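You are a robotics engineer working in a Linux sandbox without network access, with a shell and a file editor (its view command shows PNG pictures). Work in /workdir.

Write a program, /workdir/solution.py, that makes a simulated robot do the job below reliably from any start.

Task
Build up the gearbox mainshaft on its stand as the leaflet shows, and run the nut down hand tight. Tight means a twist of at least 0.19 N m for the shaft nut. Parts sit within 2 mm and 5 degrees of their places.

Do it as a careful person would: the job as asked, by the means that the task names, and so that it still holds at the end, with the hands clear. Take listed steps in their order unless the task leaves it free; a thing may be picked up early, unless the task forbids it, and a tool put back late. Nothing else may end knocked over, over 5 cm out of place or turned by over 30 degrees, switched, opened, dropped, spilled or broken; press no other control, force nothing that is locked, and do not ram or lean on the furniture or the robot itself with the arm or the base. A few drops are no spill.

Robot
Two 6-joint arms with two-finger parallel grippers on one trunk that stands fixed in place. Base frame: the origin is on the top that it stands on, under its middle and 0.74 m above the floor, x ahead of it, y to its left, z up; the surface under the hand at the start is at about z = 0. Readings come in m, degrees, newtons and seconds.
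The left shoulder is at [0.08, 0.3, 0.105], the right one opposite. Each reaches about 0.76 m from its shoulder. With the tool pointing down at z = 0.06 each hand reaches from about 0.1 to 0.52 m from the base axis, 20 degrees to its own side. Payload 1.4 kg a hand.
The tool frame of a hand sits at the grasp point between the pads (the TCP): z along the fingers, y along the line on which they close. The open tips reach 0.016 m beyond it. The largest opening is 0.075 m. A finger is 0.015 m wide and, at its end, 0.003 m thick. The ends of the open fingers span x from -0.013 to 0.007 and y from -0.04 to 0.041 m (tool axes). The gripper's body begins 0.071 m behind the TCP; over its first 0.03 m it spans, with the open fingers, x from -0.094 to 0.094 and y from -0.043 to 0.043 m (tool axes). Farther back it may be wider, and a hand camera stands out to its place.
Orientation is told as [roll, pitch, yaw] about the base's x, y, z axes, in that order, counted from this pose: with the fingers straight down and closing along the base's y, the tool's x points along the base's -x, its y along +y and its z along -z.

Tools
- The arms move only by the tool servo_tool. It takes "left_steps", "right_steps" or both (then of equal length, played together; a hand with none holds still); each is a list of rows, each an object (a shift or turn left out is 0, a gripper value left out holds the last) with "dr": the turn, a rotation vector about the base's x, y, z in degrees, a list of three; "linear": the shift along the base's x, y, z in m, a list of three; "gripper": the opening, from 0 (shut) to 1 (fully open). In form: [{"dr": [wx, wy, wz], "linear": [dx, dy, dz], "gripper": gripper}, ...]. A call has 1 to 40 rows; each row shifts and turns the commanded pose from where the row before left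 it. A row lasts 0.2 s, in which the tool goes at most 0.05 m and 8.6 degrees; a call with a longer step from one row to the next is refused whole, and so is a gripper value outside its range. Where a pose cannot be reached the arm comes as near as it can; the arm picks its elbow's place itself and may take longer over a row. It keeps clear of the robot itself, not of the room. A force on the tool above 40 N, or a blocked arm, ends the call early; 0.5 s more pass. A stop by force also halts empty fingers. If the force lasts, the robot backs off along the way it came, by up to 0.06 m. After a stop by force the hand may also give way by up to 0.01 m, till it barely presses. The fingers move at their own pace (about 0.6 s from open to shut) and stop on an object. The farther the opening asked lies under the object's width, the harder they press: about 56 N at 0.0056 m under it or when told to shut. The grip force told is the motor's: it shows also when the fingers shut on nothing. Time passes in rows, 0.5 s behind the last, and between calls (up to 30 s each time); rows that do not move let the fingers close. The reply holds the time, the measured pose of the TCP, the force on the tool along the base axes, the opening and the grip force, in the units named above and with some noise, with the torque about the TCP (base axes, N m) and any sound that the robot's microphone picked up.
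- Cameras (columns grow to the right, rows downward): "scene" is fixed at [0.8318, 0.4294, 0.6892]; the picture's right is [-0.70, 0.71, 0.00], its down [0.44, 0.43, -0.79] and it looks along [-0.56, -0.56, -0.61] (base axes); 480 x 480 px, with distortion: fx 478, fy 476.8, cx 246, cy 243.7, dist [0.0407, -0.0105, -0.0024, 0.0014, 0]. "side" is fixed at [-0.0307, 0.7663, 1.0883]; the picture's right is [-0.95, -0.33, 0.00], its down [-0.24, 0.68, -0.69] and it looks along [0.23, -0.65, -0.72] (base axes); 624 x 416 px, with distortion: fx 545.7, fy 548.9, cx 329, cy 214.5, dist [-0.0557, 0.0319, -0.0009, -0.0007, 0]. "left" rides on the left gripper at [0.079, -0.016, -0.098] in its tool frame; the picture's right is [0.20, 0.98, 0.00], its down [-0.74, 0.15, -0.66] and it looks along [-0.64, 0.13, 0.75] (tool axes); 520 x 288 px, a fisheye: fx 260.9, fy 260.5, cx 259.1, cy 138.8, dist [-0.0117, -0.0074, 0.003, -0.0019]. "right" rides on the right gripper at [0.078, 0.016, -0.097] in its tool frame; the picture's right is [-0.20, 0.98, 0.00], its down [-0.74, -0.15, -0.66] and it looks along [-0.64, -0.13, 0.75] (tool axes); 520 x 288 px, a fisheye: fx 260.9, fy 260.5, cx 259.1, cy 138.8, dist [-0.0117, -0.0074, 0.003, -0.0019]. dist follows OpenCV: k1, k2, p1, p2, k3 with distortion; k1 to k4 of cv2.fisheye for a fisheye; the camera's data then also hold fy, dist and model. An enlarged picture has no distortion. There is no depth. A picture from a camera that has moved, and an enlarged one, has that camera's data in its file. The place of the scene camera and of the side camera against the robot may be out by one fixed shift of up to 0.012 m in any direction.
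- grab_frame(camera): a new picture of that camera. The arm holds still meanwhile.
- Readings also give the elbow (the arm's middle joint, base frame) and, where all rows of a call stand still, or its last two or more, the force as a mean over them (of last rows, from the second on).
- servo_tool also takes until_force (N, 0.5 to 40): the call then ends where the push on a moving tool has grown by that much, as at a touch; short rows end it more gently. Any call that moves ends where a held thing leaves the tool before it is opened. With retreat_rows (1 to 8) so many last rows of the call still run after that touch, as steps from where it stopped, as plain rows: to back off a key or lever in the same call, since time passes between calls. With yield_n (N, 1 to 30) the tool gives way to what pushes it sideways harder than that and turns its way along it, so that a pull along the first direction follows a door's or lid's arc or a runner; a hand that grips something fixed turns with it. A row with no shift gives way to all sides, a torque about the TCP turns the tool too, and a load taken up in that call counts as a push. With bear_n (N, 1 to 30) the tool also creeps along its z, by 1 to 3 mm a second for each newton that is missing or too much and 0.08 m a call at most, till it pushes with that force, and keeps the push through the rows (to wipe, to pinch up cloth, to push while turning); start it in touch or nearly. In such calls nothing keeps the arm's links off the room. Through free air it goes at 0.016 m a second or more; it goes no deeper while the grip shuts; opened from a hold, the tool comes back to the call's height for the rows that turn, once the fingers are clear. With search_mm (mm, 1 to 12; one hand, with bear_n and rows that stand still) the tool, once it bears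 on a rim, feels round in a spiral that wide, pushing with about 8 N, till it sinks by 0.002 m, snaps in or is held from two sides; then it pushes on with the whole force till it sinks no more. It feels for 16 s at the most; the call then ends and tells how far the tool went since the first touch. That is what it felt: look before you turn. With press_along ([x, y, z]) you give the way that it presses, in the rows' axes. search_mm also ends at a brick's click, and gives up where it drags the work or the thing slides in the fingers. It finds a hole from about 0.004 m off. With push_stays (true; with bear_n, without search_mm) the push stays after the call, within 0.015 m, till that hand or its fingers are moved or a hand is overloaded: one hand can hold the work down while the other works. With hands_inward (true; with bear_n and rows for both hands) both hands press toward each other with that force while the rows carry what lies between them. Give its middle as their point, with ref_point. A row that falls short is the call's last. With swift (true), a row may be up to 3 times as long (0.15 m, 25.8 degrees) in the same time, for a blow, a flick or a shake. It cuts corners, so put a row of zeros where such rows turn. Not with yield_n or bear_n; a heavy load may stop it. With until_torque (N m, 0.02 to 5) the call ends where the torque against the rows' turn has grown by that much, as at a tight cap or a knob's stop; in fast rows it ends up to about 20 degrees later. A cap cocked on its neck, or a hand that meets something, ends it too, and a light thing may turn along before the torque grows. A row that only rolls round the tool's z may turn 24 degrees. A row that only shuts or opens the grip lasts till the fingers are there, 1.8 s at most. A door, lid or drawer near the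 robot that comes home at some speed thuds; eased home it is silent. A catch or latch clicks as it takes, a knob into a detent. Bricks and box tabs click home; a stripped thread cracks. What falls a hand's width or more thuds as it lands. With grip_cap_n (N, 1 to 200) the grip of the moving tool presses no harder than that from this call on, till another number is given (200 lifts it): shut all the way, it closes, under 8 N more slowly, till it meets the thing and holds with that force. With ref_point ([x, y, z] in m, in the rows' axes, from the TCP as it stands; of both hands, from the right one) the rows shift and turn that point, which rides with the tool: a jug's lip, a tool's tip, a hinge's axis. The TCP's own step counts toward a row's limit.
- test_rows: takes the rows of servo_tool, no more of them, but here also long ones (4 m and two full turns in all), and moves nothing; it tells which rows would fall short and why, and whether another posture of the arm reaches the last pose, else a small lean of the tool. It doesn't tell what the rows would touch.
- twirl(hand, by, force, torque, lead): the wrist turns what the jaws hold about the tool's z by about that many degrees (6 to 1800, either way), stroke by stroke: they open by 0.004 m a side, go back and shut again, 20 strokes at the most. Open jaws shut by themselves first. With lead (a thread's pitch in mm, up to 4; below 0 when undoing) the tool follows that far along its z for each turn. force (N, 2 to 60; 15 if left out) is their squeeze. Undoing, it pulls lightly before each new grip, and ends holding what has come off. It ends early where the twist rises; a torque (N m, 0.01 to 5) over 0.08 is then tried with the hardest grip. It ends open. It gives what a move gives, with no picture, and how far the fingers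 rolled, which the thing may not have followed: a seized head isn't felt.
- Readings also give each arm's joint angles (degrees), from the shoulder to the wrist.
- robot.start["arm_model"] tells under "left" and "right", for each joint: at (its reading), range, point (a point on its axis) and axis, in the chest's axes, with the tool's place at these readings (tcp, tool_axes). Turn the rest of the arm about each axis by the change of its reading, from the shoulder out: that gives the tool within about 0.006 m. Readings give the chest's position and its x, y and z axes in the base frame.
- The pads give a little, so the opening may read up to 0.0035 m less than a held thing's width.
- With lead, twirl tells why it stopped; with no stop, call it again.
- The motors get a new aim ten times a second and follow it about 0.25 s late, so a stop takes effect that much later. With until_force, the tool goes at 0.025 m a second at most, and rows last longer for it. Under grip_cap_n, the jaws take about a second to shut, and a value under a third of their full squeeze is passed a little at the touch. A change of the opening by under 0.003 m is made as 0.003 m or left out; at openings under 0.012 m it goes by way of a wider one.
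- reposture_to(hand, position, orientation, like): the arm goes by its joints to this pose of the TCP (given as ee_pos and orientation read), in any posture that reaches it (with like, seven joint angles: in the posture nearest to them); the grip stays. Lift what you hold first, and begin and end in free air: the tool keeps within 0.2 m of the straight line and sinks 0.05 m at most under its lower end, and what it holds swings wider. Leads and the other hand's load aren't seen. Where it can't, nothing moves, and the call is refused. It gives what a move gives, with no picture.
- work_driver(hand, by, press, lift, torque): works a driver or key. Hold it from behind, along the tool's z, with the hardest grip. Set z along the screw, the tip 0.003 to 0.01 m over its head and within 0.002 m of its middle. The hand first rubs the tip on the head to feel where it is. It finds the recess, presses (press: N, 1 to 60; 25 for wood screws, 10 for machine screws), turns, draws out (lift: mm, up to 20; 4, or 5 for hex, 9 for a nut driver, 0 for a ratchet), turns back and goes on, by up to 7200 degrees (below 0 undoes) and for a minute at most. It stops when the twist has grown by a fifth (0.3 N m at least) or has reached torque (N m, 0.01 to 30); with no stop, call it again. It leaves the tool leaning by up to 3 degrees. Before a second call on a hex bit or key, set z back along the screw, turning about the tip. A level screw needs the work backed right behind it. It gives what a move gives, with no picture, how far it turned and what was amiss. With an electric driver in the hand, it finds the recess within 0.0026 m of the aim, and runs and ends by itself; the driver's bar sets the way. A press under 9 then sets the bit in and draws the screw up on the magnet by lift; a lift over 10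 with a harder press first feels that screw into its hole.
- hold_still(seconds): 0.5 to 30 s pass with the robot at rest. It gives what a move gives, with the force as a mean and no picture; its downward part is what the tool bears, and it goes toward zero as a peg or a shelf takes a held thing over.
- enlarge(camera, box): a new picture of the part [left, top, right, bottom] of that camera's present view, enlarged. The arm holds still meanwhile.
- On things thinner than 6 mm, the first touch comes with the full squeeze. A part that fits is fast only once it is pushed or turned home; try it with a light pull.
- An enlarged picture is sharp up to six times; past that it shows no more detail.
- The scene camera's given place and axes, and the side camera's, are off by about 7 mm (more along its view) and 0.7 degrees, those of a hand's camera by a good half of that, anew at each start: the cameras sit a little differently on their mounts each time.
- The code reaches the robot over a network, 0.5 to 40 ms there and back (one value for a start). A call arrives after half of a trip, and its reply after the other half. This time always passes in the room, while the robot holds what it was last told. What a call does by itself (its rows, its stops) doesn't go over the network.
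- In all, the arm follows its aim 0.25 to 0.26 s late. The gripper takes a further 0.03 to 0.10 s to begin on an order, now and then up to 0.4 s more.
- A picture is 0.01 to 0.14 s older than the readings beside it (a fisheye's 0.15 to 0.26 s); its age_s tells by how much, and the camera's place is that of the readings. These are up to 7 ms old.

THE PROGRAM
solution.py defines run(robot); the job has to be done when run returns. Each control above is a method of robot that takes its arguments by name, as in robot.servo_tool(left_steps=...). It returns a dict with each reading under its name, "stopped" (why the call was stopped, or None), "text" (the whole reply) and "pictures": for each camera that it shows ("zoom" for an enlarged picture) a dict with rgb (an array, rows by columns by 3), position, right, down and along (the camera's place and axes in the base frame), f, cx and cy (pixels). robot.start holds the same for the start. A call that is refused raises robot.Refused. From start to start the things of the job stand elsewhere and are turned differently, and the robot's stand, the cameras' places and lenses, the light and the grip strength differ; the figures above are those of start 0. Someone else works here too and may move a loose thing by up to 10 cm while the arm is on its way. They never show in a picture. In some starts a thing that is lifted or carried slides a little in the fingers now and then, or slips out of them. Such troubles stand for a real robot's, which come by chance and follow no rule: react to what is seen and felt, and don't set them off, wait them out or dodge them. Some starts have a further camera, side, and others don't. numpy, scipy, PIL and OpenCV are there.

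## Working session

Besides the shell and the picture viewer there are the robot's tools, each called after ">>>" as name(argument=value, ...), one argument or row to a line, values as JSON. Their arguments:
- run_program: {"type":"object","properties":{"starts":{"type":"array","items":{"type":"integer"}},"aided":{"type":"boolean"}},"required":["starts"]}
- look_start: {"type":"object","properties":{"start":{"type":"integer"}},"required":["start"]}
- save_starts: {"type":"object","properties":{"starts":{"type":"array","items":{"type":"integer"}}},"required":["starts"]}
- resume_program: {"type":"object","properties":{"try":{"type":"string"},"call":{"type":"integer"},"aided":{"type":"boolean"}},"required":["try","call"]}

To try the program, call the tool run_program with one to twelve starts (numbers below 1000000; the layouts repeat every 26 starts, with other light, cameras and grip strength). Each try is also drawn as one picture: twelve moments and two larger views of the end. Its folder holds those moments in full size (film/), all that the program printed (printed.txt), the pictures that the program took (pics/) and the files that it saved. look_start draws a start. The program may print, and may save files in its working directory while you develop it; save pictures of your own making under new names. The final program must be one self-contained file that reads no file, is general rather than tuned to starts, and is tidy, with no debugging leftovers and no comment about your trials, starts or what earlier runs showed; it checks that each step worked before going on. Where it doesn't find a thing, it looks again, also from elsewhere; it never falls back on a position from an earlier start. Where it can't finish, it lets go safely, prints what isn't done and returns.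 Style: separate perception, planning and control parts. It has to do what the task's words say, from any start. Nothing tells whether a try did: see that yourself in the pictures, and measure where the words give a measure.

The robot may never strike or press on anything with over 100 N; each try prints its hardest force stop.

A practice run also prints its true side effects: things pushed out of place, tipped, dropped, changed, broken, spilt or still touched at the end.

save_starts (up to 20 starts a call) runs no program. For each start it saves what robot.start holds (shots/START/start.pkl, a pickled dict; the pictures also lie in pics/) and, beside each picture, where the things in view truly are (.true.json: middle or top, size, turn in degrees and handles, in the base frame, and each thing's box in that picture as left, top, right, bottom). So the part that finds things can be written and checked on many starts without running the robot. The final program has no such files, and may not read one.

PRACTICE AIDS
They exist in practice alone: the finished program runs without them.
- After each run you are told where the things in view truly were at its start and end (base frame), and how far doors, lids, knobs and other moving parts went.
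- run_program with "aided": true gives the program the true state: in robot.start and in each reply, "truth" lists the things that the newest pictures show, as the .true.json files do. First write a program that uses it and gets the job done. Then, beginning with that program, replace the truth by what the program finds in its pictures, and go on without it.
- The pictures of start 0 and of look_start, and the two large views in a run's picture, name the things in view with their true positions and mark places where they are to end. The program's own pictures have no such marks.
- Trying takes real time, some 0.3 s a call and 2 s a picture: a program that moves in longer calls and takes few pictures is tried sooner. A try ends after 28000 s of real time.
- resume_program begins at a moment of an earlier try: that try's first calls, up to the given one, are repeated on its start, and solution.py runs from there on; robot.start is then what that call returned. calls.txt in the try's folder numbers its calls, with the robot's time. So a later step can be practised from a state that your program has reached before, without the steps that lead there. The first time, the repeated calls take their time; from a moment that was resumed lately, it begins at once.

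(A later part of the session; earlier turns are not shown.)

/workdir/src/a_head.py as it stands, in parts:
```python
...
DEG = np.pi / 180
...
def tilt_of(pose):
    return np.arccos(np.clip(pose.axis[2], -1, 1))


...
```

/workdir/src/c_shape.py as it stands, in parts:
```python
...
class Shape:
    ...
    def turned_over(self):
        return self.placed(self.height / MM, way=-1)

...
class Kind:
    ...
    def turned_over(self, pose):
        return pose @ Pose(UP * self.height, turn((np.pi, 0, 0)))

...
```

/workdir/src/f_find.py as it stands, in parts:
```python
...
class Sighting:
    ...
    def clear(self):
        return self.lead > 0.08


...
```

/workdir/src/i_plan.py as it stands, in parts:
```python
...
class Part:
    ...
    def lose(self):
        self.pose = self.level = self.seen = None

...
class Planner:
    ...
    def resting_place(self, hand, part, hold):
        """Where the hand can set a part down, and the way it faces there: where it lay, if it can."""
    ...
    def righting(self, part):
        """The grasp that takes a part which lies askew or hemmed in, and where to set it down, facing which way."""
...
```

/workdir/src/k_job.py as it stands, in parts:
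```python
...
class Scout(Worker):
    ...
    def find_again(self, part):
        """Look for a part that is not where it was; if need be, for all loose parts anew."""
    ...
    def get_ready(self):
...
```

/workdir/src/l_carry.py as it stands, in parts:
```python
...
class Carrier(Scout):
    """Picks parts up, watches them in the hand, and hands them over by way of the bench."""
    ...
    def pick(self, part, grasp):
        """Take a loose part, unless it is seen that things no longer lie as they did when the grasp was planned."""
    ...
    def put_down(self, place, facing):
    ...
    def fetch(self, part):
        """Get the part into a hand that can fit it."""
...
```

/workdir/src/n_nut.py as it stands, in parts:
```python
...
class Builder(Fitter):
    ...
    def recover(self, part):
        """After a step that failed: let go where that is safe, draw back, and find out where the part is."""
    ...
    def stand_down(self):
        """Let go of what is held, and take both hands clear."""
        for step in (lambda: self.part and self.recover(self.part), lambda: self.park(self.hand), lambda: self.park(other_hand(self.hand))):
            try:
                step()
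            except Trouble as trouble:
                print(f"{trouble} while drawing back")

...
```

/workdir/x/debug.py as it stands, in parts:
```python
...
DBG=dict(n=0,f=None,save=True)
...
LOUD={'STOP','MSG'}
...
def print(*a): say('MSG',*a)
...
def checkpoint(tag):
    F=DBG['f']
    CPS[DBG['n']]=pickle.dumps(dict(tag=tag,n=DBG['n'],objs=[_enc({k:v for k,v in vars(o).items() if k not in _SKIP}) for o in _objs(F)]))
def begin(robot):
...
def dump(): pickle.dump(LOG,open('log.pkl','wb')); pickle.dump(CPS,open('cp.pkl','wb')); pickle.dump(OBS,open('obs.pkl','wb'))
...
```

```bash
cd /workdir && cat > x/flip.py <<'E'
LOUD.clear()
FL=dict(on=False)
_rh=righted_hold
def righted_hold(kind,hold): return kind.turned_over(hold) if FL['on'] else _rh(kind,hold)
_sh=Carrier.see_held
def sh_(self,view,blockers=()):
    if not FL['on']: return _sh(self,view,blockers)
Carrier.see_held=sh_
def run(robot):
    F=begin(robot)
    try:
        F.get_ready()
        for kind in (UPPER_RING,LOWER_RING,SMALL_GEAR,LARGE_GEAR,NUT):
            part=F.bench.parts[kind]; checkpoint('flip '+kind.name); out=[]
            try:
                if part.pose is None: F.find_again(part)
                FL['on']=True
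                g,pl,f=F.planner.righting(part)
                for _ in range(3):
                    if not F.part: F.pick(part,g)
                with suppress(Trouble): F.put_down(pl,f)
                FL['on']=False
                part.lose(); F.find_again(part); out.append('tilt %.0f'%(tilt_of(part.pose)/DEG))
            except Trouble as t:
                FL['on']=False; out.append('inject: %s'%t)
                with suppress(Trouble): F.recover(part)
            for k in range(5):
                try:
                    F.fetch(part); out.append('held #%d'%DBG['n'])
                    F.put_down(*F.planner.resting_place(F.hand,part,F.hold)); break
                except Trouble as t:
                    out.append('#%d %s'%(DBG['n'],str(t)[-32:]))
                    with suppress(Trouble): F.recover(part)
            builtins.print(kind.name,out)
        F.stand_down()
    finally: dump()
E
python3 build.py x/debug.py x/flip.py
```

```text
2813 lines
```

>>> run_program(
  starts=[182,185,191,197],
)

```text
start 182: the program ran to its end; ended at 1253 s after 928 calls; force stops 1, the hardest at 40 N; side effects: none; picture: runs/032_start182/film.png
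truly, at the start (base frame, m): thrust washer middle [0.238, 0.092, 0.019], turned -89.0 degrees; large needle bearing middle [0.383, -0.3, 0.014], turned 83.0 degrees; large gear middle [0.467, 0.248, 0.014], turned 52.0 degrees; synchro ring middle [0.24, 0.007, 0.02], turned -89.0 degrees; synchro hub middle [0.148, -0.418, 0.008], turned 106.0 degrees; selector sleeve middle [0.389, 0.028, 0.012], turned 173.0 degrees; synchro ring middle [0.242, -0.078, 0.02], turned -89.0 degrees; small needle bearing middle [0.417, -0.136, 0.013], turned -39.0 degrees; small gear middle [0.402, -0.405, 0.013], turned -116.0 degrees; spacer middle [0.258, -0.319, 0.006], turned -91.0 degrees; ball bearing middle [0.167, -0.312, 0.007], turned 134.0 degrees; shaft nut middle [0.121, 0.077, 0.008], turned -107.0 degrees; leaflet middle [0.61, -0.203, 0.133], turned -100.0 degrees; parts board middle [0.24, 0.007, 0.008], turned -89.0 degrees
truly, at the end (base frame, m): 
upper synchro ring ['tilt 180', 'held #187']
lower synchro ring ['tilt 180', '#257 synchro ring is not where it was', '#277 synchro ring is not where it was', 'held #340']
small gear ['tilt 0', 'held #426']
large gear ['tilt 180', '#535 e large gear is not where it was', '#591 e large gear is not where it was', '#638 e large gear is not where it was', '#689 e large gear is not where it was', '#746 e large gear is not where it was']
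shaft nut ['tilt 100', 'held #914']

start 185: the program ran to its end; ended at 821 s after 686 calls; force stops 0; side effects: none; picture: runs/032_start185/film.png
truly, at the start (base frame, m): thrust washer middle [0.143, 0.182, 0.019], turned -58.0 degrees; large needle bearing middle [0.44, -0.184, 0.014], turned 103.0 degrees; large gear middle [0.436, 0.337, 0.014], turned 103.0 degrees; synchro ring middle [0.188, 0.11, 0.02], turned -58.0 degrees; synchro hub middle [0.338, 0.095, 0.008], turned -54.0 degrees; selector sleeve middle [0.483, 0.21, 0.012], turned -93.0 degrees; synchro ring middle [0.233, 0.037, 0.02], turned -58.0 degrees; small needle bearing middle [0.168, -0.207, 0.013], turned -87.0 degrees; small gear middle [0.225, -0.351, 0.013], turned -59.0 degrees; spacer middle [0.324, -0.287, 0.006], turned -122.0 degrees; ball bearing middle [0.175, -0.104, 0.007], turned 159.0 degrees; shaft nut middle [0.364, 0.216, 0.008], turned -150.0 degrees; leaflet middle [0.594, -0.071, 0.133], turned -93.0 degrees; parts board middle [0.188, 0.11, 0.008], turned -58.0 degrees
truly, at the end (base frame, m): 
upper synchro ring ['tilt 180', 'held #204']
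lower synchro ring ['inject: the lower synchro ring is not where it was', 'held #260']
small gear ['tilt 0', 'held #313']
large gear ['tilt 180', '#414 e large gear is not where it was', '#463 e large gear is not where it was', '#517 e large gear is not where it was', 'held #585']
shaft nut ['tilt 0', 'held #672']

start 191: the program ran to its end; ended at 855 s after 653 calls; force stops 0; side effects: none; picture: runs/032_start191/film.png
truly, at the start (base frame, m): thrust washer middle [0.204, 0.189, 0.019], turned -117.0 degrees; large needle bearing middle [0.182, -0.145, 0.014], turned -8.0 degrees; large gear middle [0.377, -0.249, 0.014], turned 166.0 degrees; synchro ring middle [0.165, 0.114, 0.02], turned -117.0 degrees; synchro hub middle [0.166, -0.075, 0.008], turned 36.0 degrees; selector sleeve middle [0.368, 0.118, 0.012], turned 160.0 degrees; synchro ring middle [0.126, 0.038, 0.02], turned -117.0 degrees; small needle bearing middle [0.398, -0.055, 0.013], turned -7.0 degrees; small gear middle [0.272, -0.248, 0.013], turned -105.0 degrees; spacer middle [0.113, -0.176, 0.006], turned 151.0 degrees; ball bearing middle [0.119, -0.406, 0.007], turned 153.0 degrees; shaft nut middle [0.163, 0.313, 0.008], turned -98.0 degrees; leaflet middle [0.592, -0.199, 0.133], turned -104.0 degrees; parts board middle [0.165, 0.114, 0.008], turned -117.0 degrees
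truly, at the end (base frame, m): 
upper synchro ring ['tilt 180', 'held #235']
lower synchro ring ['inject: the lower synchro ring is not where it was', 'held #324']
small gear ['tilt 0', 'held #436']
large gear ['tilt 90', 'held #557']
shaft nut ['tilt 0', 'held #639']

start 197: the program ran to its end; ended at 1116 s after 830 calls; force stops 0; side effects: none; picture: runs/032_start197/film.png
truly, at the start (base frame, m): thrust washer middle [0.519, 0.408, 0.019], turned -166.0 degrees; large needle bearing middle [0.264, 0.08, 0.014], turned -105.0 degrees; large gear middle [0.659, 0.266, 0.014], turned 98.0 degrees; synchro ring middle [0.437, 0.387, 0.02], turned -166.0 degrees; synchro hub middle [0.468, 0.215, 0.008], turned -99.0 degrees; selector sleeve middle [0.538, 0.141, 0.012], turned 162.0 degrees; synchro ring middle [0.354, 0.366, 0.02], turned -166.0 degrees; small needle bearing middle [0.233, 0.278, 0.013], turned -131.0 degrees; small gear middle [0.13, 0.042, 0.013], turned -123.0 degrees; spacer middle [0.075, -0.072, 0.006], turned 118.0 degrees; ball bearing middle [0.319, -0.036, 0.007], turned -123.0 degrees; shaft nut middle [0.562, 0.495, 0.008], turned 37.0 degrees; parts board middle [0.437, 0.387, 0.008], turned -166.0 degrees; leaflet middle [0.562, -0.085, 0.133], turned -129.0 degrees
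truly, at the end (base frame, m): 
upper synchro ring ['tilt 179', 'held #195']
lower synchro ring ['tilt 180', 'held #315']
small gear ['tilt 0', 'held #409']
large gear ['tilt 179', '#539 e large gear is not where it was', '#569 ed pose is now the measured one)', '#612 e large gear is not where it was', '#656 e large gear is not where it was', 'held #731']
shaft nut ['tilt 0', 'held #816']
```

```bash
cd /workdir && ls && wc -l src/* && python3 build.py x/debug.py && wc -l solution.py && ls -d runs/* 2>/dev/null | tail -3; ls
```

```text
build.py
bundle.py
common.py
cpw.py
drp.py
e1.py
e2.py
e3.py
e4.py
ed.py
explib.py
fake.py
kin.py
lib.py
mont.py
obs.py
p1.py
p2.py
partfit0.pkl
partfit1.pkl
parts0.py
pics
runs
selfb.pkl
selfx.pkl
selfxy.pkl
shots
solution.py
src
src_028
standfit.pkl
standobs.pkl
standpar.pkl
stands.pkl
start0
sv.py
t1.py
t10.py
t11.py
t12.py
t13.py
t14.py
t15.py
t16.py
t17.py
t18.py
t19.py
t2.py
t20.py
t21.py
t22.py
t23.py
t24.py
t25.py
t26.py
t27.py
t28.py
t29.py
t3.py
t30.py
t31.py
t32.py
t33.py
t34.py
t35.py
t36.py
t37.py
t38.py
t39.py
t4.py
t40.py
t41.py
t42.py
t43.py
t44.py
t45.py
t46.py
t47.py
t48.py
t49.py
t5.py
t50.py
t51.py
t52.py
t53.py
t54.py
t55.py
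t56.py
t57.py
t58.py
t59.py
t6.py
t60.py
t61.py
t7.py
t8.py
t9.py
v
x
   116 src/a_head.py
   122 src/b_kin.py
   298 src/c_shape.py
   199 src/d_view.py
    63 src/e_calib.py
   225 src/f_find.py
   145 src/g_eyes.py
   120 src/h_room.py
   486 src/i_plan.py
   226 src/j_arm.py
   165 src/k_job.py
   113 src/l_carry.py
   194 src/m_fit.py
   130 src/n_nut.py
  2602 total
2775 lines
2775 solution.py
runs/032_start185
runs/032_start191
runs/032_start197
build.py
bundle.py
common.py
cpw.py
drp.py
e1.py
e2.py
e3.py
e4.py
ed.py
explib.py
fake.py
kin.py
lib.py
mont.py
obs.py
p1.py
p2.py
partfit0.pkl
partfit1.pkl
parts0.py
pics
runs
selfb.pkl
selfx.pkl
selfxy.pkl
shots
solution.py
src
src_028
standfit.pkl
standobs.pkl
standpar.pkl
stands.pkl
start0
sv.py
t1.py
t10.py
t11.py
t12.py
t13.py
t14.py
t15.py
t16.py
t17.py
t18.py
t19.py
t2.py
t20.py
t21.py
t22.py
t23.py
t24.py
t25.py
t26.py
t27.py
t28.py
t29.py
t3.py
t30.py
t31.py
t32.py
t33.py
t34.py
t35.py
t36.py
t37.py
t38.py
t39.py
t4.py
t40.py
t41.py
t42.py
t43.py
t44.py
t45.py
t46.py
t47.py
t48.py
t49.py
t5.py
t50.py
t51.py
t52.py
t53.py
t54.py
t55.py
t56.py
t57.py
t58.py
t59.py
t6.py
t60.py
t61.py
t7.py
t8.py
t9.py
v
x
```

>>> run_program(
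  starts=[208,209,210,211,212,213,214,215,216,217,218,219],
)

```text
start 208: the program ran to its end; ended at 1422 s after 1362 calls; force stops 1, the hardest at 41 N; side effects: none; picture: runs/033_start208/film.png
truly, at the start (base frame, m): thrust washer middle [0.238, 0.092, 0.019], turned -89.0 degrees; large needle bearing middle [0.383, -0.3, 0.014], turned 83.0 degrees; large gear middle [0.467, 0.248, 0.014], turned 52.0 degrees; synchro ring middle [0.24, 0.007, 0.02], turned -89.0 degrees; synchro hub middle [0.148, -0.418, 0.008], turned 106.0 degrees; selector sleeve middle [0.389, 0.028, 0.012], turned 173.0 degrees; synchro ring middle [0.242, -0.078, 0.02], turned -89.0 degrees; small needle bearing middle [0.417, -0.136, 0.013], turned -39.0 degrees; small gear middle [0.402, -0.405, 0.013], turned -116.0 degrees; spacer middle [0.258, -0.319, 0.006], turned -91.0 degrees; ball bearing middle [0.167, -0.312, 0.007], turned 134.0 degrees; shaft nut middle [0.121, 0.077, 0.008], turned -107.0 degrees; leaflet middle [0.61, -0.203, 0.133], turned -100.0 degrees; parts board middle [0.24, 0.007, 0.008], turned -89.0 degrees
truly, at the end (base frame, m): thrust washer middle [0.3, -0.2, 0.053], turned -170.0 degrees; large needle bearing middle [0.3, -0.2, 0.069], turned 87.0 degrees; large gear middle [0.3, -0.2, 0.069], turned -73.0 degrees; synchro ring middle [0.3, -0.2, 0.079], turned -154.0 degrees; synchro hub middle [0.3, -0.2, 0.091], turned 146.0 degrees; selector sleeve middle [0.3, -0.2, 0.09], turned 146.0 degrees; synchro ring middle [0.3, -0.2, 0.103], turned -146.0 degrees; small needle bearing middle [0.3, -0.2, 0.112], turned -12.0 degrees; small gear middle [0.3, -0.2, 0.112], turned -76.0 degrees; spacer middle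 [0.3, -0.2, 0.131], turned -32.0 degrees; ball bearing middle [0.3, -0.2, 0.144], turned -156.0 degrees; shaft nut middle [0.3, -0.2, 0.16], turned 87.0 degrees
  229s #208 STOP stopped in row 3 (right hand): the force on the tool passed its limit at 41 N (the readings are from after the stop); the commanded pose is now the measured one 
 1418s #1360 MSG The mainshaft is built up and its nut is tight.
cpu 140

start 209: the program ran to its end; ended at 1370 s after 1274 calls; force stops 0; side effects: none; picture: runs/033_start209/film.png
truly, at the start (base frame, m): thrust washer middle [0.244, 0.272, 0.019], turned -114.0 degrees; large needle bearing middle [0.097, -0.115, 0.014], turned -39.0 degrees; large gear middle [0.13, -0.001, 0.014], turned 38.0 degrees; synchro ring middle [0.209, 0.195, 0.02], turned -114.0 degrees; synchro hub middle [0.354, -0.161, 0.008], turned 88.0 degrees; selector sleeve middle [0.382, 0.086, 0.012], turned 53.0 degrees; synchro ring middle [0.174, 0.118, 0.02], turned -114.0 degrees; small needle bearing middle [0.274, -0.137, 0.013], turned -97.0 degrees; small gear middle [0.277, -0.275, 0.013], turned -65.0 degrees; spacer middle [0.466, -0.265, 0.006], turned -123.0 degrees; ball bearing middle [0.164, -0.206, 0.007], turned 2.0 degrees; shaft nut middle [0.34, 0.256, 0.008], turned -38.0 degrees; parts board middle [0.209, 0.195, 0.008], turned -114.0 degrees; leaflet middle [0.552, 0.095, 0.133], turned -88.0 degrees
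truly, at the end (base frame, m): thrust washer middle [0.3, 0.0, 0.053], turned 144.0 degrees; large needle bearing middle [0.3, 0.0, 0.069], turned -32.0 degrees; large gear middle [0.3, 0.0, 0.069], turned 9.0 degrees; synchro ring middle [0.3, 0.0, 0.079], turned -61.0 degrees; synchro hub middle [0.3, 0.0, 0.091], turned 90.0 degrees; selector sleeve middle [0.3, 0.0, 0.09], turned 10.0 degrees; synchro ring middle [0.3, 0.0, 0.103], turned -59.0 degrees; small needle bearing middle [0.3, 0.0, 0.112], turned -84.0 degrees; small gear middle [0.3, 0.0, 0.112], turned -2.0 degrees; spacer middle [0.3, 0.0, 0.131], turned -77.0 degrees; ball bearing middle [0.3, 0.0, 0.144], turned 37.0 degrees; shaft nut middle [0.3, 0.0, 0.16], turned -169.0 degrees; parts board middle [0.209, 0.195, 0.008], turned -114.0 degrees
 1366s #1272 MSG The mainshaft is built up and its nut is tight.
cpu 161

start 210: the program ran to its end; ended at 1342 s after 1251 calls; force stops 0; side effects: none; picture: runs/033_start210/film.png
truly, at the start (base frame, m): thrust washer middle [0.122, 0.068, 0.019], turned -97.0 degrees; large needle bearing middle [0.348, -0.47, 0.014], turned -156.0 degrees; large gear middle [0.375, -0.033, 0.014], turned 146.0 degrees; synchro ring middle [0.112, -0.016, 0.02], turned -97.0 degrees; synchro hub middle [0.259, -0.316, 0.008], turned -33.0 degrees; selector sleeve middle [0.437, 0.174, 0.012], turned 149.0 degrees; synchro ring middle [0.101, -0.101, 0.02], turned -97.0 degrees; small needle bearing middle [0.33, -0.333, 0.013], turned -64.0 degrees; small gear middle [0.409, -0.379, 0.013], turned -57.0 degrees; spacer middle [0.129, -0.231, 0.006], turned 8.0 degrees; ball bearing middle [0.171, -0.553, 0.007], turned -146.0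 degrees; shaft nut middle [0.221, 0.158, 0.008], turned -30.0 degrees; leaflet middle [0.608, -0.147, 0.133], turned -81.0 degrees; parts board middle [0.112, -0.016, 0.008], turned -97.0 degrees
truly, at the end (base frame, m): thrust washer middle [0.3, -0.2, 0.053], turned -163.0 degrees; large needle bearing middle [0.3, -0.2, 0.069], turned -123.0 degrees; large gear middle [0.3, -0.2, 0.069], turned 129.0 degrees; synchro ring middle [0.3, -0.2, 0.079], turned -158.0 degrees; synchro hub middle [0.3, -0.2, 0.091], turned 30.0 degrees; selector sleeve middle [0.3, -0.2, 0.09], turned 130.0 degrees; synchro ring middle [0.3, -0.2, 0.103], turned -135.0 degrees; small needle bearing middle [0.3, -0.2, 0.112], turned -35.0 degrees; small gear middle [0.3, -0.2, 0.112], turned -22.0 degrees; spacer middle [0.3, -0.2, 0.131], turned 5.0 degrees; ball bearing middle [0.3, -0.2, 0.144], turned -58.0 degrees; shaft nut middle [0.3, -0.2, 0.16], turned -139.0 degrees
 1338s #1249 MSG The mainshaft is built up and its nut is tight.
cpu 125

start 211: the program ran to its end; ended at 1351 s after 1307 calls; force stops 0; side effects: none; picture: runs/033_start211/film.png
truly, at the start (base frame, m): thrust washer middle [0.143, 0.182, 0.019], turned -58.0 degrees; large needle bearing middle [0.44, -0.184, 0.014], turned 103.0 degrees; large gear middle [0.436, 0.337, 0.014], turned 103.0 degrees; synchro ring middle [0.188, 0.11, 0.02], turned -58.0 degrees; synchro hub middle [0.338, 0.095, 0.008], turned -54.0 degrees; selector sleeve middle [0.483, 0.21, 0.012], turned -93.0 degrees; synchro ring middle [0.233, 0.037, 0.02], turned -58.0 degrees; small needle bearing middle [0.168, -0.207, 0.013], turned -87.0 degrees; small gear middle [0.225, -0.351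, 0.013], turned -59.0 degrees; spacer middle [0.324, -0.287, 0.006], turned -122.0 degrees; ball bearing middle [0.175, -0.104, 0.007], turned 159.0 degrees; shaft nut middle [0.364, 0.216, 0.008], turned -150.0 degrees; leaflet middle [0.594, -0.071, 0.133], turned -93.0 degrees; parts board middle [0.188, 0.11, 0.008], turned -58.0 degrees
truly, at the end (base frame, m): thrust washer middle [0.3, -0.1, 0.053], turned -133.0 degrees; large needle bearing middle [0.3, -0.1, 0.069], turned 124.0 degrees; large gear middle [0.3, -0.1, 0.069], turned 39.0 degrees; synchro ring middle [0.3, -0.1, 0.079], turned -130.0 degrees; synchro hub middle [0.3, -0.1, 0.091], turned -90.0 degrees; selector sleeve middle [0.3, -0.1, 0.09], turned -130.0 degrees; synchro ring middle [0.3, -0.1, 0.103], turned -110.0 degrees; small needle bearing middle [0.3, -0.1, 0.112], turned -7.0 degrees; small gear middle [0.3, -0.1, 0.112], turned 27.0 degrees; spacer middle [0.3, -0.1, 0.131], turned -62.0 degrees; ball bearing middle [0.3, -0.1, 0.144], turned 159.0 degrees; shaft nut middle [0.3, -0.1, 0.16], turned 80.0 degrees; parts board middle [0.188, 0.11, 0.008], turned -58.0 degrees
 1345s #1305 MSG The mainshaft is built up and its nut is tight.
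cpu 133

start 212: the program ran to its end; ended at 1438 s after 1369 calls; force stops 0; side effects: none; picture: runs/033_start212/film.png
truly, at the start (base frame, m): thrust washer middle [0.247, 0.209, 0.019], turned -103.0 degrees; large needle bearing middle [0.306, -0.423, 0.014], turned 39.0 degrees; large gear middle [0.093, 0.084, 0.014], turned 97.0 degrees; synchro ring middle [0.228, 0.126, 0.02], turned -103.0 degrees; synchro hub middle [0.229, -0.428, 0.008], turned -142.0 degrees; selector sleeve middle [0.376, 0.226, 0.012], turned -164.0 degrees; synchro ring middle [0.208, 0.043, 0.02], turned -103.0 degrees; small needle bearing middle [0.399, -0.401, 0.013], turned -5.0 degrees; small gear middle [0.307, -0.28, 0.013], turned -111.0 degrees; spacer middle [0.199, -0.099, 0.006], turned -64.0 degrees; ball bearing middle [0.421, -0.168, 0.007], turned -79.0 degrees; shaft nut middle [0.437, -0.065, 0.008], turned 152.0 degrees; parts board middle [0.228, 0.126, 0.008], turned -103.0 degrees; leaflet middle [0.586, -0.021, 0.133], turned -90.0 degrees
truly, at the end (base frame, m): thrust washer middle [0.3, -0.1, 0.053], turned -73.0 degrees; large needle bearing middle [0.3, -0.1, 0.069], turned 105.0 degrees; large gear middle [0.3, -0.1, 0.069], turned 54.0 degrees; synchro ring middle [0.3, -0.1, 0.079], turned -140.0 degrees; synchro hub middle [0.3, -0.1, 0.091], turned -30.0 degrees; selector sleeve middle [0.3, -0.1, 0.09], turned 150.0 degrees; synchro ring middle [0.3, -0.1, 0.103], turned -137.0 degrees; small needle bearing middle [0.3, -0.1, 0.112], turned 51.0 degrees; small gear middle [0.3, -0.1, 0.112], turned -75.0 degrees; spacer middle [0.3, -0.1, 0.131], turned -41.0 degrees; ball bearing middle [0.3, -0.1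, 0.144], turned -88.0 degrees; shaft nut middle [0.3, -0.1, 0.16], turned 119.0 degrees; parts board middle [0.228, 0.126, 0.008], turned -103.0 degrees
  639s #650 STOP stopped in row 4 (right hand): the held thing left the tool; the commanded pose is now the measured one 
  639s #650 MSG the right arm was stopped on its way (stopped in row 4 (right hand): the held thing left the tool; the commanded pose is now the measured one); trying again
  710s #713 STOP stopped in row 8 (right hand): the held thing left the tool; the commanded pose is now the measured one 
  710s #713 MSG the right hand was stopped (stopped in row 8 (right hand): the held thing left the tool; the commanded pose is now the measured one); trying again
  802s #814 STOP stopped in row 7 (right hand): the held thing left the tool; the commanded pose is now the measured one 
  802s #814 MSG the right arm was stopped on its way (stopped in row 7 (right hand): the held thing left the tool; the commanded pose is now the measured one); trying again
 1434s #1367 MSG The mainshaft is built up and its nut is tight.
cpu 153

start 213: the program ran to its end; ended at 1437 s after 1375 calls; force stops 0; side effects: none; picture: runs/033_start213/film.png
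truly, at the start (base frame, m): thrust washer middle [0.119, 0.08, 0.019], turned -93.0 degrees; large needle bearing middle [0.281, -0.338, 0.014], turned -93.0 degrees; large gear middle [0.351, -0.029, 0.014], turned 39.0 degrees; synchro ring middle [0.115, -0.005, 0.02], turned -93.0 degrees; synchro hub middle [0.417, -0.499, 0.008], turned 137.0 degrees; selector sleeve middle [0.439, -0.208, 0.012], turned -158.0 degrees; synchro ring middle [0.11, -0.09, 0.02], turned -93.0 degrees; small needle bearing middle [0.158, -0.273, 0.013], turned -165.0 degrees; small gear middle [0.437, -0.382, 0.013], turned -84.0 degrees; spacer middle [0.409, -0.292, 0.006], turned 119.0 degrees; ball bearing middle [0.296, -0.605, 0.007], turned 113.0 degrees; shaft nut middle [0.426, 0.082, 0.008], turned -102.0 degrees; leaflet middle [0.607, -0.19, 0.133], turned -93.0 degrees; parts board middle [0.115, -0.005, 0.008], turned -93.0 degrees
truly, at the end (base frame, m): thrust washer middle [0.3, -0.2, 0.053], turned -165.0 degrees; large needle bearing middle [0.3, -0.2, 0.069], turned -62.0 degrees; large gear middle [0.301, -0.2, 0.069], turned 18.0 degrees; synchro ring middle [0.3, -0.2, 0.079], turned -158.0 degrees; synchro hub middle [0.3, -0.2, 0.091], turned -150.0 degrees; selector sleeve middle [0.3, -0.2, 0.09], turned -170.0 degrees; synchro ring middle [0.3, -0.2, 0.103], turned -133.0 degrees; small gear middle [0.3, -0.2, 0.112], turned -49.0 degrees; spacer middle [0.3, -0.2, 0.131], turned 142.0 degrees; ball bearing middle [0.3, -0.2, 0.144], turned -172.0 degrees; shaft nut middle [0.3, -0.2, 0.16], turned 162.0 degrees
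  386s #364 MSG the synchro hub is not where it was; trying again
 1433s #1373 MSG The mainshaft is built up and its nut is tight.
cpu 138

start 214: the program ran to its end; ended at 1339 s after 1276 calls; force stops 0; side effects: none; picture: runs/033_start214/film.png
truly, at the start (base frame, m): thrust washer middle [0.261, 0.243, 0.019], turned -114.0 degrees; large needle bearing middle [0.195, -0.529, 0.014], turned 66.0 degrees; large gear middle [0.151, -0.082, 0.014], turned 109.0 degrees; synchro ring middle [0.226, 0.166, 0.02], turned -114.0 degrees; synchro hub middle [0.37, -0.2, 0.008], turned 118.0 degrees; selector sleeve middle [0.416, 0.098, 0.012], turned -100.0 degrees; synchro ring middle [0.191, 0.088, 0.02], turned -114.0 degrees; small needle bearing middle [0.396, -0.039, 0.013], turned 79.0 degrees; small gear middle [0.336, -0.295, 0.013], turned -105.0 degrees; spacer middle [0.294, -0.209, 0.006], turned -31.0 degrees; ball bearing middle [0.43, -0.327, 0.007], turned 41.0 degrees; shaft nut middle [0.534, 0.283, 0.008], turned -50.0 degrees; parts board middle [0.226, 0.166, 0.008], turned -114.0 degrees; leaflet middle [0.6, -0.027, 0.133], turned -94.0 degrees
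truly, at the end (base frame, m): thrust washer middle [0.3, -0.1, 0.053], turned 148.0 degrees; large gear middle [0.3, -0.1, 0.069], turned 111.0 degrees; synchro ring middle [0.3, -0.1, 0.079], turned -135.0 degrees; synchro hub middle [0.3, -0.1, 0.091], turned 150.0 degrees; selector sleeve middle [0.3, -0.1, 0.09], turned -130.0 degrees; synchro ring middle [0.3, -0.1, 0.103], turned -136.0 degrees; small gear middle [0.3, -0.1, 0.112], turned -66.0 degrees; spacer middle [0.3, -0.1, 0.131], turned -13.0 degrees; ball bearing middle [0.3, -0.1, 0.144], turned 86.0 degrees; shaft nut middle [0.3, -0.1, 0.16], turned -159.0 degrees; parts board middle [0.226, 0.166, 0.008], turned -114.0 degrees
  404s #407 MSG the right arm cannot reach so far; trying again
 1334s #1274 MSG The mainshaft is built up and its nut is tight.
cpu 150

start 215: the program ran to its end; ended at 1394 s after 1341 calls; force stops 1, the hardest at 40 N; side effects: none; picture: runs/033_start215/film.png
truly, at the start (base frame, m): thrust washer middle [0.233, 0.128, 0.019], turned -119.0 degrees; large needle bearing middle [0.391, -0.244, 0.014], turned -27.0 degrees; large gear middle [0.407, -0.009, 0.014], turned -42.0 degrees; synchro ring middle [0.192, 0.053, 0.02], turned -119.0 degrees; synchro hub middle [0.423, -0.131, 0.008], turned 164.0 degrees; selector sleeve middle [0.421, 0.215, 0.012], turned -155.0 degrees; synchro ring middle [0.152, -0.022, 0.02], turned -119.0 degrees; small needle bearing middle [0.379, -0.433, 0.013], turned -137.0 degrees; small gear middle [0.258, -0.255, 0.013], turned -106.0 degrees; spacer middle [0.101, -0.182, 0.006], turned 97.0 degrees; ball bearing middle [0.25, -0.344, 0.007], turned 65.0 degrees; shaft nut middle [0.421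, 0.074, 0.008], turned -92.0 degrees; leaflet middle [0.575, -0.059, 0.133], turned -91.0 degrees; parts board middle [0.192, 0.053, 0.008], turned -119.0 degrees
truly, at the end (base frame, m): thrust washer middle [0.3, -0.1, 0.053], turned -148.0 degrees; large needle bearing middle [0.3, -0.1, 0.069], turned 4.0 degrees; large gear middle [0.3, -0.1, 0.069], turned -21.0 degrees; synchro ring middle [0.3, -0.1, 0.079], turned -140.0 degrees; synchro hub middle [0.3, -0.1, 0.091], turned 150.0 degrees; selector sleeve middle [0.3, -0.1, 0.09], turned 150.0 degrees; synchro ring middle [0.3, -0.1, 0.103], turned -142.0 degrees; small needle bearing middle [0.3, -0.1, 0.112], turned -73.0 degrees; small gear middle [0.3, -0.1, 0.112], turned -59.0 degrees; spacer middle [0.3, -0.1, 0.131], turned 91.0 degrees; ball bearing middle [0.3, -0.1, 0.144], turned 138.0 degrees; shaft nut middle [0.3, -0.1, 0.16], turned 179.0 degrees
  219s #211 STOP stopped in row 3 (right hand): the force on the tool passed its limit at 40 N (the readings are from after the stop); the commanded pose is now the measured one 
 1389s #1339 MSG The mainshaft is built up and its nut is tight.
cpu 156

start 216: the program ran to its end; ended at 1425 s after 1325 calls; force stops 0; side effects: none; picture: runs/033_start216/film.png
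truly, at the start (base frame, m): thrust washer middle [0.259, 0.209, 0.019], turned -69.0 degrees; large needle bearing middle [0.133, -0.353, 0.014], turned 138.0 degrees; large gear middle [0.424, 0.188, 0.014], turned 165.0 degrees; synchro ring middle [0.289, 0.13, 0.02], turned -69.0 degrees; synchro hub middle [0.333, -0.221, 0.008], turned -124.0 degrees; selector sleeve middle [0.429, -0.005, 0.012], turned -112.0 degrees; synchro ring middle [0.319, 0.05, 0.02], turned -69.0 degrees; small needle bearing middle [0.118, -0.152, 0.013], turned 36.0 degrees; small gear middle [0.344, -0.343, 0.013], turned -115.0 degrees; spacer middle [0.241, -0.279, 0.006], turned 78.0 degrees; ball bearing middle [0.44, -0.448, 0.007], turned 46.0 degrees; shaft nut middle [0.18, 0.329, 0.008], turned 20.0 degrees; parts board middle [0.289, 0.13, 0.008], turned -69.0 degrees; leaflet middle [0.618, -0.104, 0.133], turned -100.0 degrees
truly, at the end (base frame, m): thrust washer middle [0.3, -0.1, 0.053], turned -62.0 degrees; large needle bearing middle [0.3, -0.1, 0.069], turned -41.0 degrees; large gear middle [0.3, -0.1, 0.069], turned 126.0 degrees; synchro ring middle [0.3, -0.1, 0.079], turned -63.0 degrees; synchro hub middle [0.3, -0.1, 0.091], turned -89.0 degrees; selector sleeve middle [0.3, -0.1, 0.09], turned -89.0 degrees; synchro ring middle [0.3, -0.1, 0.103], turned -66.0 degrees; small needle bearing middle [0.3, -0.1, 0.112], turned 37.0 degrees; small gear middle [0.3, -0.1, 0.112], turned -96.0 degrees; spacer middle [0.3, -0.1, 0.131], turned 139.0 degrees; ball bearing middle [0.3, -0.1, 0.144], turned 107.0 degrees; shaft nut middle [0.3, -0.1, 0.16], turned 178.0 degrees; parts board middle [0.289, 0.13, 0.008], turned -69.0 degrees
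  647s #639 STOP stopped in row 8 (right hand): the held thing left the tool; the commanded pose is now the measured one 
  647s #639 MSG the right hand was stopped (stopped in row 8 (right hand): the held thing left the tool; the commanded pose is now the measured one); trying again
 1420s #1323 MSG The mainshaft is built up and its nut is tight.
cpu 166

start 217: the program ran to its end; ended at 1427 s after 1352 calls; force stops 0; side effects: none; picture: runs/033_start217/film.png
truly, at the start (base frame, m): thrust washer middle [0.204, 0.189, 0.019], turned -117.0 degrees; large needle bearing middle [0.182, -0.145, 0.014], turned -8.0 degrees; large gear middle [0.377, -0.249, 0.014], turned 166.0 degrees; synchro ring middle [0.165, 0.114, 0.02], turned -117.0 degrees; synchro hub middle [0.166, -0.075, 0.008], turned 36.0 degrees; selector sleeve middle [0.368, 0.118, 0.012], turned 160.0 degrees; synchro ring middle [0.126, 0.038, 0.02], turned -117.0 degrees; small needle bearing middle [0.398, -0.055, 0.013], turned -7.0 degrees; small gear middle [0.272, -0.248, 0.013], turned -105.0 degrees; spacer middle [0.113, -0.176, 0.006], turned 151.0 degrees; ball bearing middle [0.119, -0.406, 0.007], turned 153.0 degrees; shaft nut middle [0.163, 0.313, 0.008], turned -98.0 degrees; leaflet middle [0.592, -0.199, 0.133], turned -104.0 degrees; parts board middle [0.165, 0.114, 0.008], turned -117.0 degrees
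truly, at the end (base frame, m): thrust washer middle [0.3, -0.1, 0.053], turned -137.0 degrees; large needle bearing middle [0.3, -0.1, 0.069], turned 9.0 degrees; large gear middle [0.3, -0.1, 0.069], turned -164.0 degrees; synchro ring middle [0.3, -0.1, 0.079], turned -145.0 degrees; synchro hub middle [0.3, -0.1, 0.091], turned 30.0 degrees; selector sleeve middle [0.3, -0.1, 0.09], turned 130.0 degrees; synchro ring middle [0.3, -0.1, 0.103], turned -147.0 degrees; small needle bearing middle [0.3, -0.1, 0.112], turned 35.0 degrees; small gear middle [0.3, -0.1, 0.112], turned -60.0 degrees; spacer middle [0.3, -0.1, 0.131], turned 160.0 degrees; ball bearing middle [0.3, -0.1, 0.144], turned -166.0 degrees; shaft nut middle [0.3, -0.1, 0.16], turned 99.0 degrees; parts board middle [0.165, 0.114, 0.008], turned -117.0 degrees
 1423s #1350 MSG The mainshaft is built up and its nut is tight.
cpu 161

start 218: the program ran to its end; ended at 1314 s after 1263 calls; force stops 0; side effects: none; picture: runs/033_start218/film.png
truly, at the start (base frame, m): thrust washer middle [0.164, 0.204, 0.019], turned -85.0 degrees; large needle bearing middle [0.27, -0.304, 0.014], turned 94.0 degrees; large gear middle [0.394, 0.244, 0.014], turned 20.0 degrees; synchro ring middle [0.171, 0.119, 0.02], turned -85.0 degrees; synchro hub middle [0.296, 0.099, 0.008], turned -15.0 degrees; selector sleeve middle [0.393, 0.031, 0.012], turned -15.0 degrees; synchro ring middle [0.178, 0.034, 0.02], turned -85.0 degrees; small needle bearing middle [0.193, -0.041, 0.013], turned 169.0 degrees; small gear middle [0.231, -0.181, 0.013], turned -53.0 degrees; spacer middle [0.086, -0.107, 0.006], turned 145.0 degrees; ball bearing middle [0.343, -0.418, 0.007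], turned -66.0 degrees; shaft nut middle [0.24, 0.358, 0.008], turned -7.0 degrees; leaflet middle [0.572, -0.069, 0.133], turned -86.0 degrees; parts board middle [0.171, 0.119, 0.008], turned -85.0 degrees
truly, at the end (base frame, m): thrust washer middle [0.3, -0.05, 0.053], turned -160.0 degrees; large needle bearing middle [0.3, -0.05, 0.069], turned 160.0 degrees; large gear middle [0.3, -0.05, 0.069], turned -26.0 degrees; synchro ring middle [0.3, -0.05, 0.079], turned -54.0 degrees; synchro hub middle [0.3, -0.05, 0.091], turned -30.0 degrees; selector sleeve middle [0.3, -0.05, 0.09], turned 30.0 degrees; synchro ring middle [0.3, -0.05, 0.103], turned -127.0 degrees; small needle bearing middle [0.3, -0.05, 0.112], turned 153.0 degrees; small gear middle [0.3, -0.05, 0.112], turned -23.0 degrees; spacer middle [0.3, -0.05, 0.131], turned 139.0 degrees; ball bearing middle [0.3, -0.05, 0.144], turned 3.0 degrees; shaft nut middle [0.3, -0.05, 0.16], turned -96.0 degrees; parts board middle [0.171, 0.119, 0.008], turned -85.0 degrees
 1309s #1261 MSG The mainshaft is built up and its nut is tight.
cpu 147

start 219: the program ran to its end; ended at 1361 s after 1313 calls; force stops 0; side effects: none; picture: runs/033_start219/film.png
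truly, at the start (base frame, m): thrust washer middle [0.224, 0.259, 0.019], turned -86.0 degrees; large needle bearing middle [0.176, -0.457, 0.014], turned 17.0 degrees; large gear middle [0.421, 0.256, 0.014], turned -84.0 degrees; synchro ring middle [0.23, 0.174, 0.02], turned -86.0 degrees; synchro hub middle [0.189, -0.34, 0.008], turned -26.0 degrees; selector sleeve middle [0.14, -0.121, 0.012], turned 35.0 degrees; synchro ring middle [0.236, 0.089, 0.02], turned -86.0 degrees; small needle bearing middle [0.296, -0.501, 0.013], turned -145.0 degrees; small gear middle [0.259, -0.222, 0.013], turned -60.0 degrees; spacer middle [0.481, -0.328, 0.006], turned -45.0 degrees; ball bearing middle [0.314, -0.355, 0.007], turned 115.0 degrees; shaft nut middle [0.23, -0.001, 0.008], turned 4.0 degrees; parts board middle [0.23, 0.174, 0.008], turned -86.0 degrees; leaflet middle [0.622, -0.034, 0.133], turned -76.0 degrees
truly, at the end (base frame, m): thrust washer middle [0.3, -0.1, 0.053], turned -64.0 degrees; large needle bearing middle [0.3, -0.1, 0.069], turned 140.0 degrees; large gear middle [0.3, -0.1, 0.069], turned -132.0 degrees; synchro ring middle [0.3, -0.1, 0.079], turned -71.0 degrees; synchro hub middle [0.3, -0.1, 0.091], turned 90.0 degrees; selector sleeve middle [0.3, -0.1, 0.09], turned 50.0 degrees; synchro ring middle [0.3, -0.1, 0.103], turned -131.0 degrees; small needle bearing middle [0.3, -0.1, 0.112], turned -65.0 degrees; small gear middle [0.3, -0.1, 0.112], turned -72.0 degrees; spacer middle [0.3, -0.1, 0.131], turned -2.0 degrees; ball bearing middle [0.3, -0.1, 0.144], turned 167.0 degrees; shaft nut middle [0.3, -0.1, 0.16], turned -61.0 degrees; parts board middle [0.23, 0.174, 0.008], turned -86.0 degrees
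 1357s #1311 MSG The mainshaft is built up and its nut is tight.
cpu 140
```

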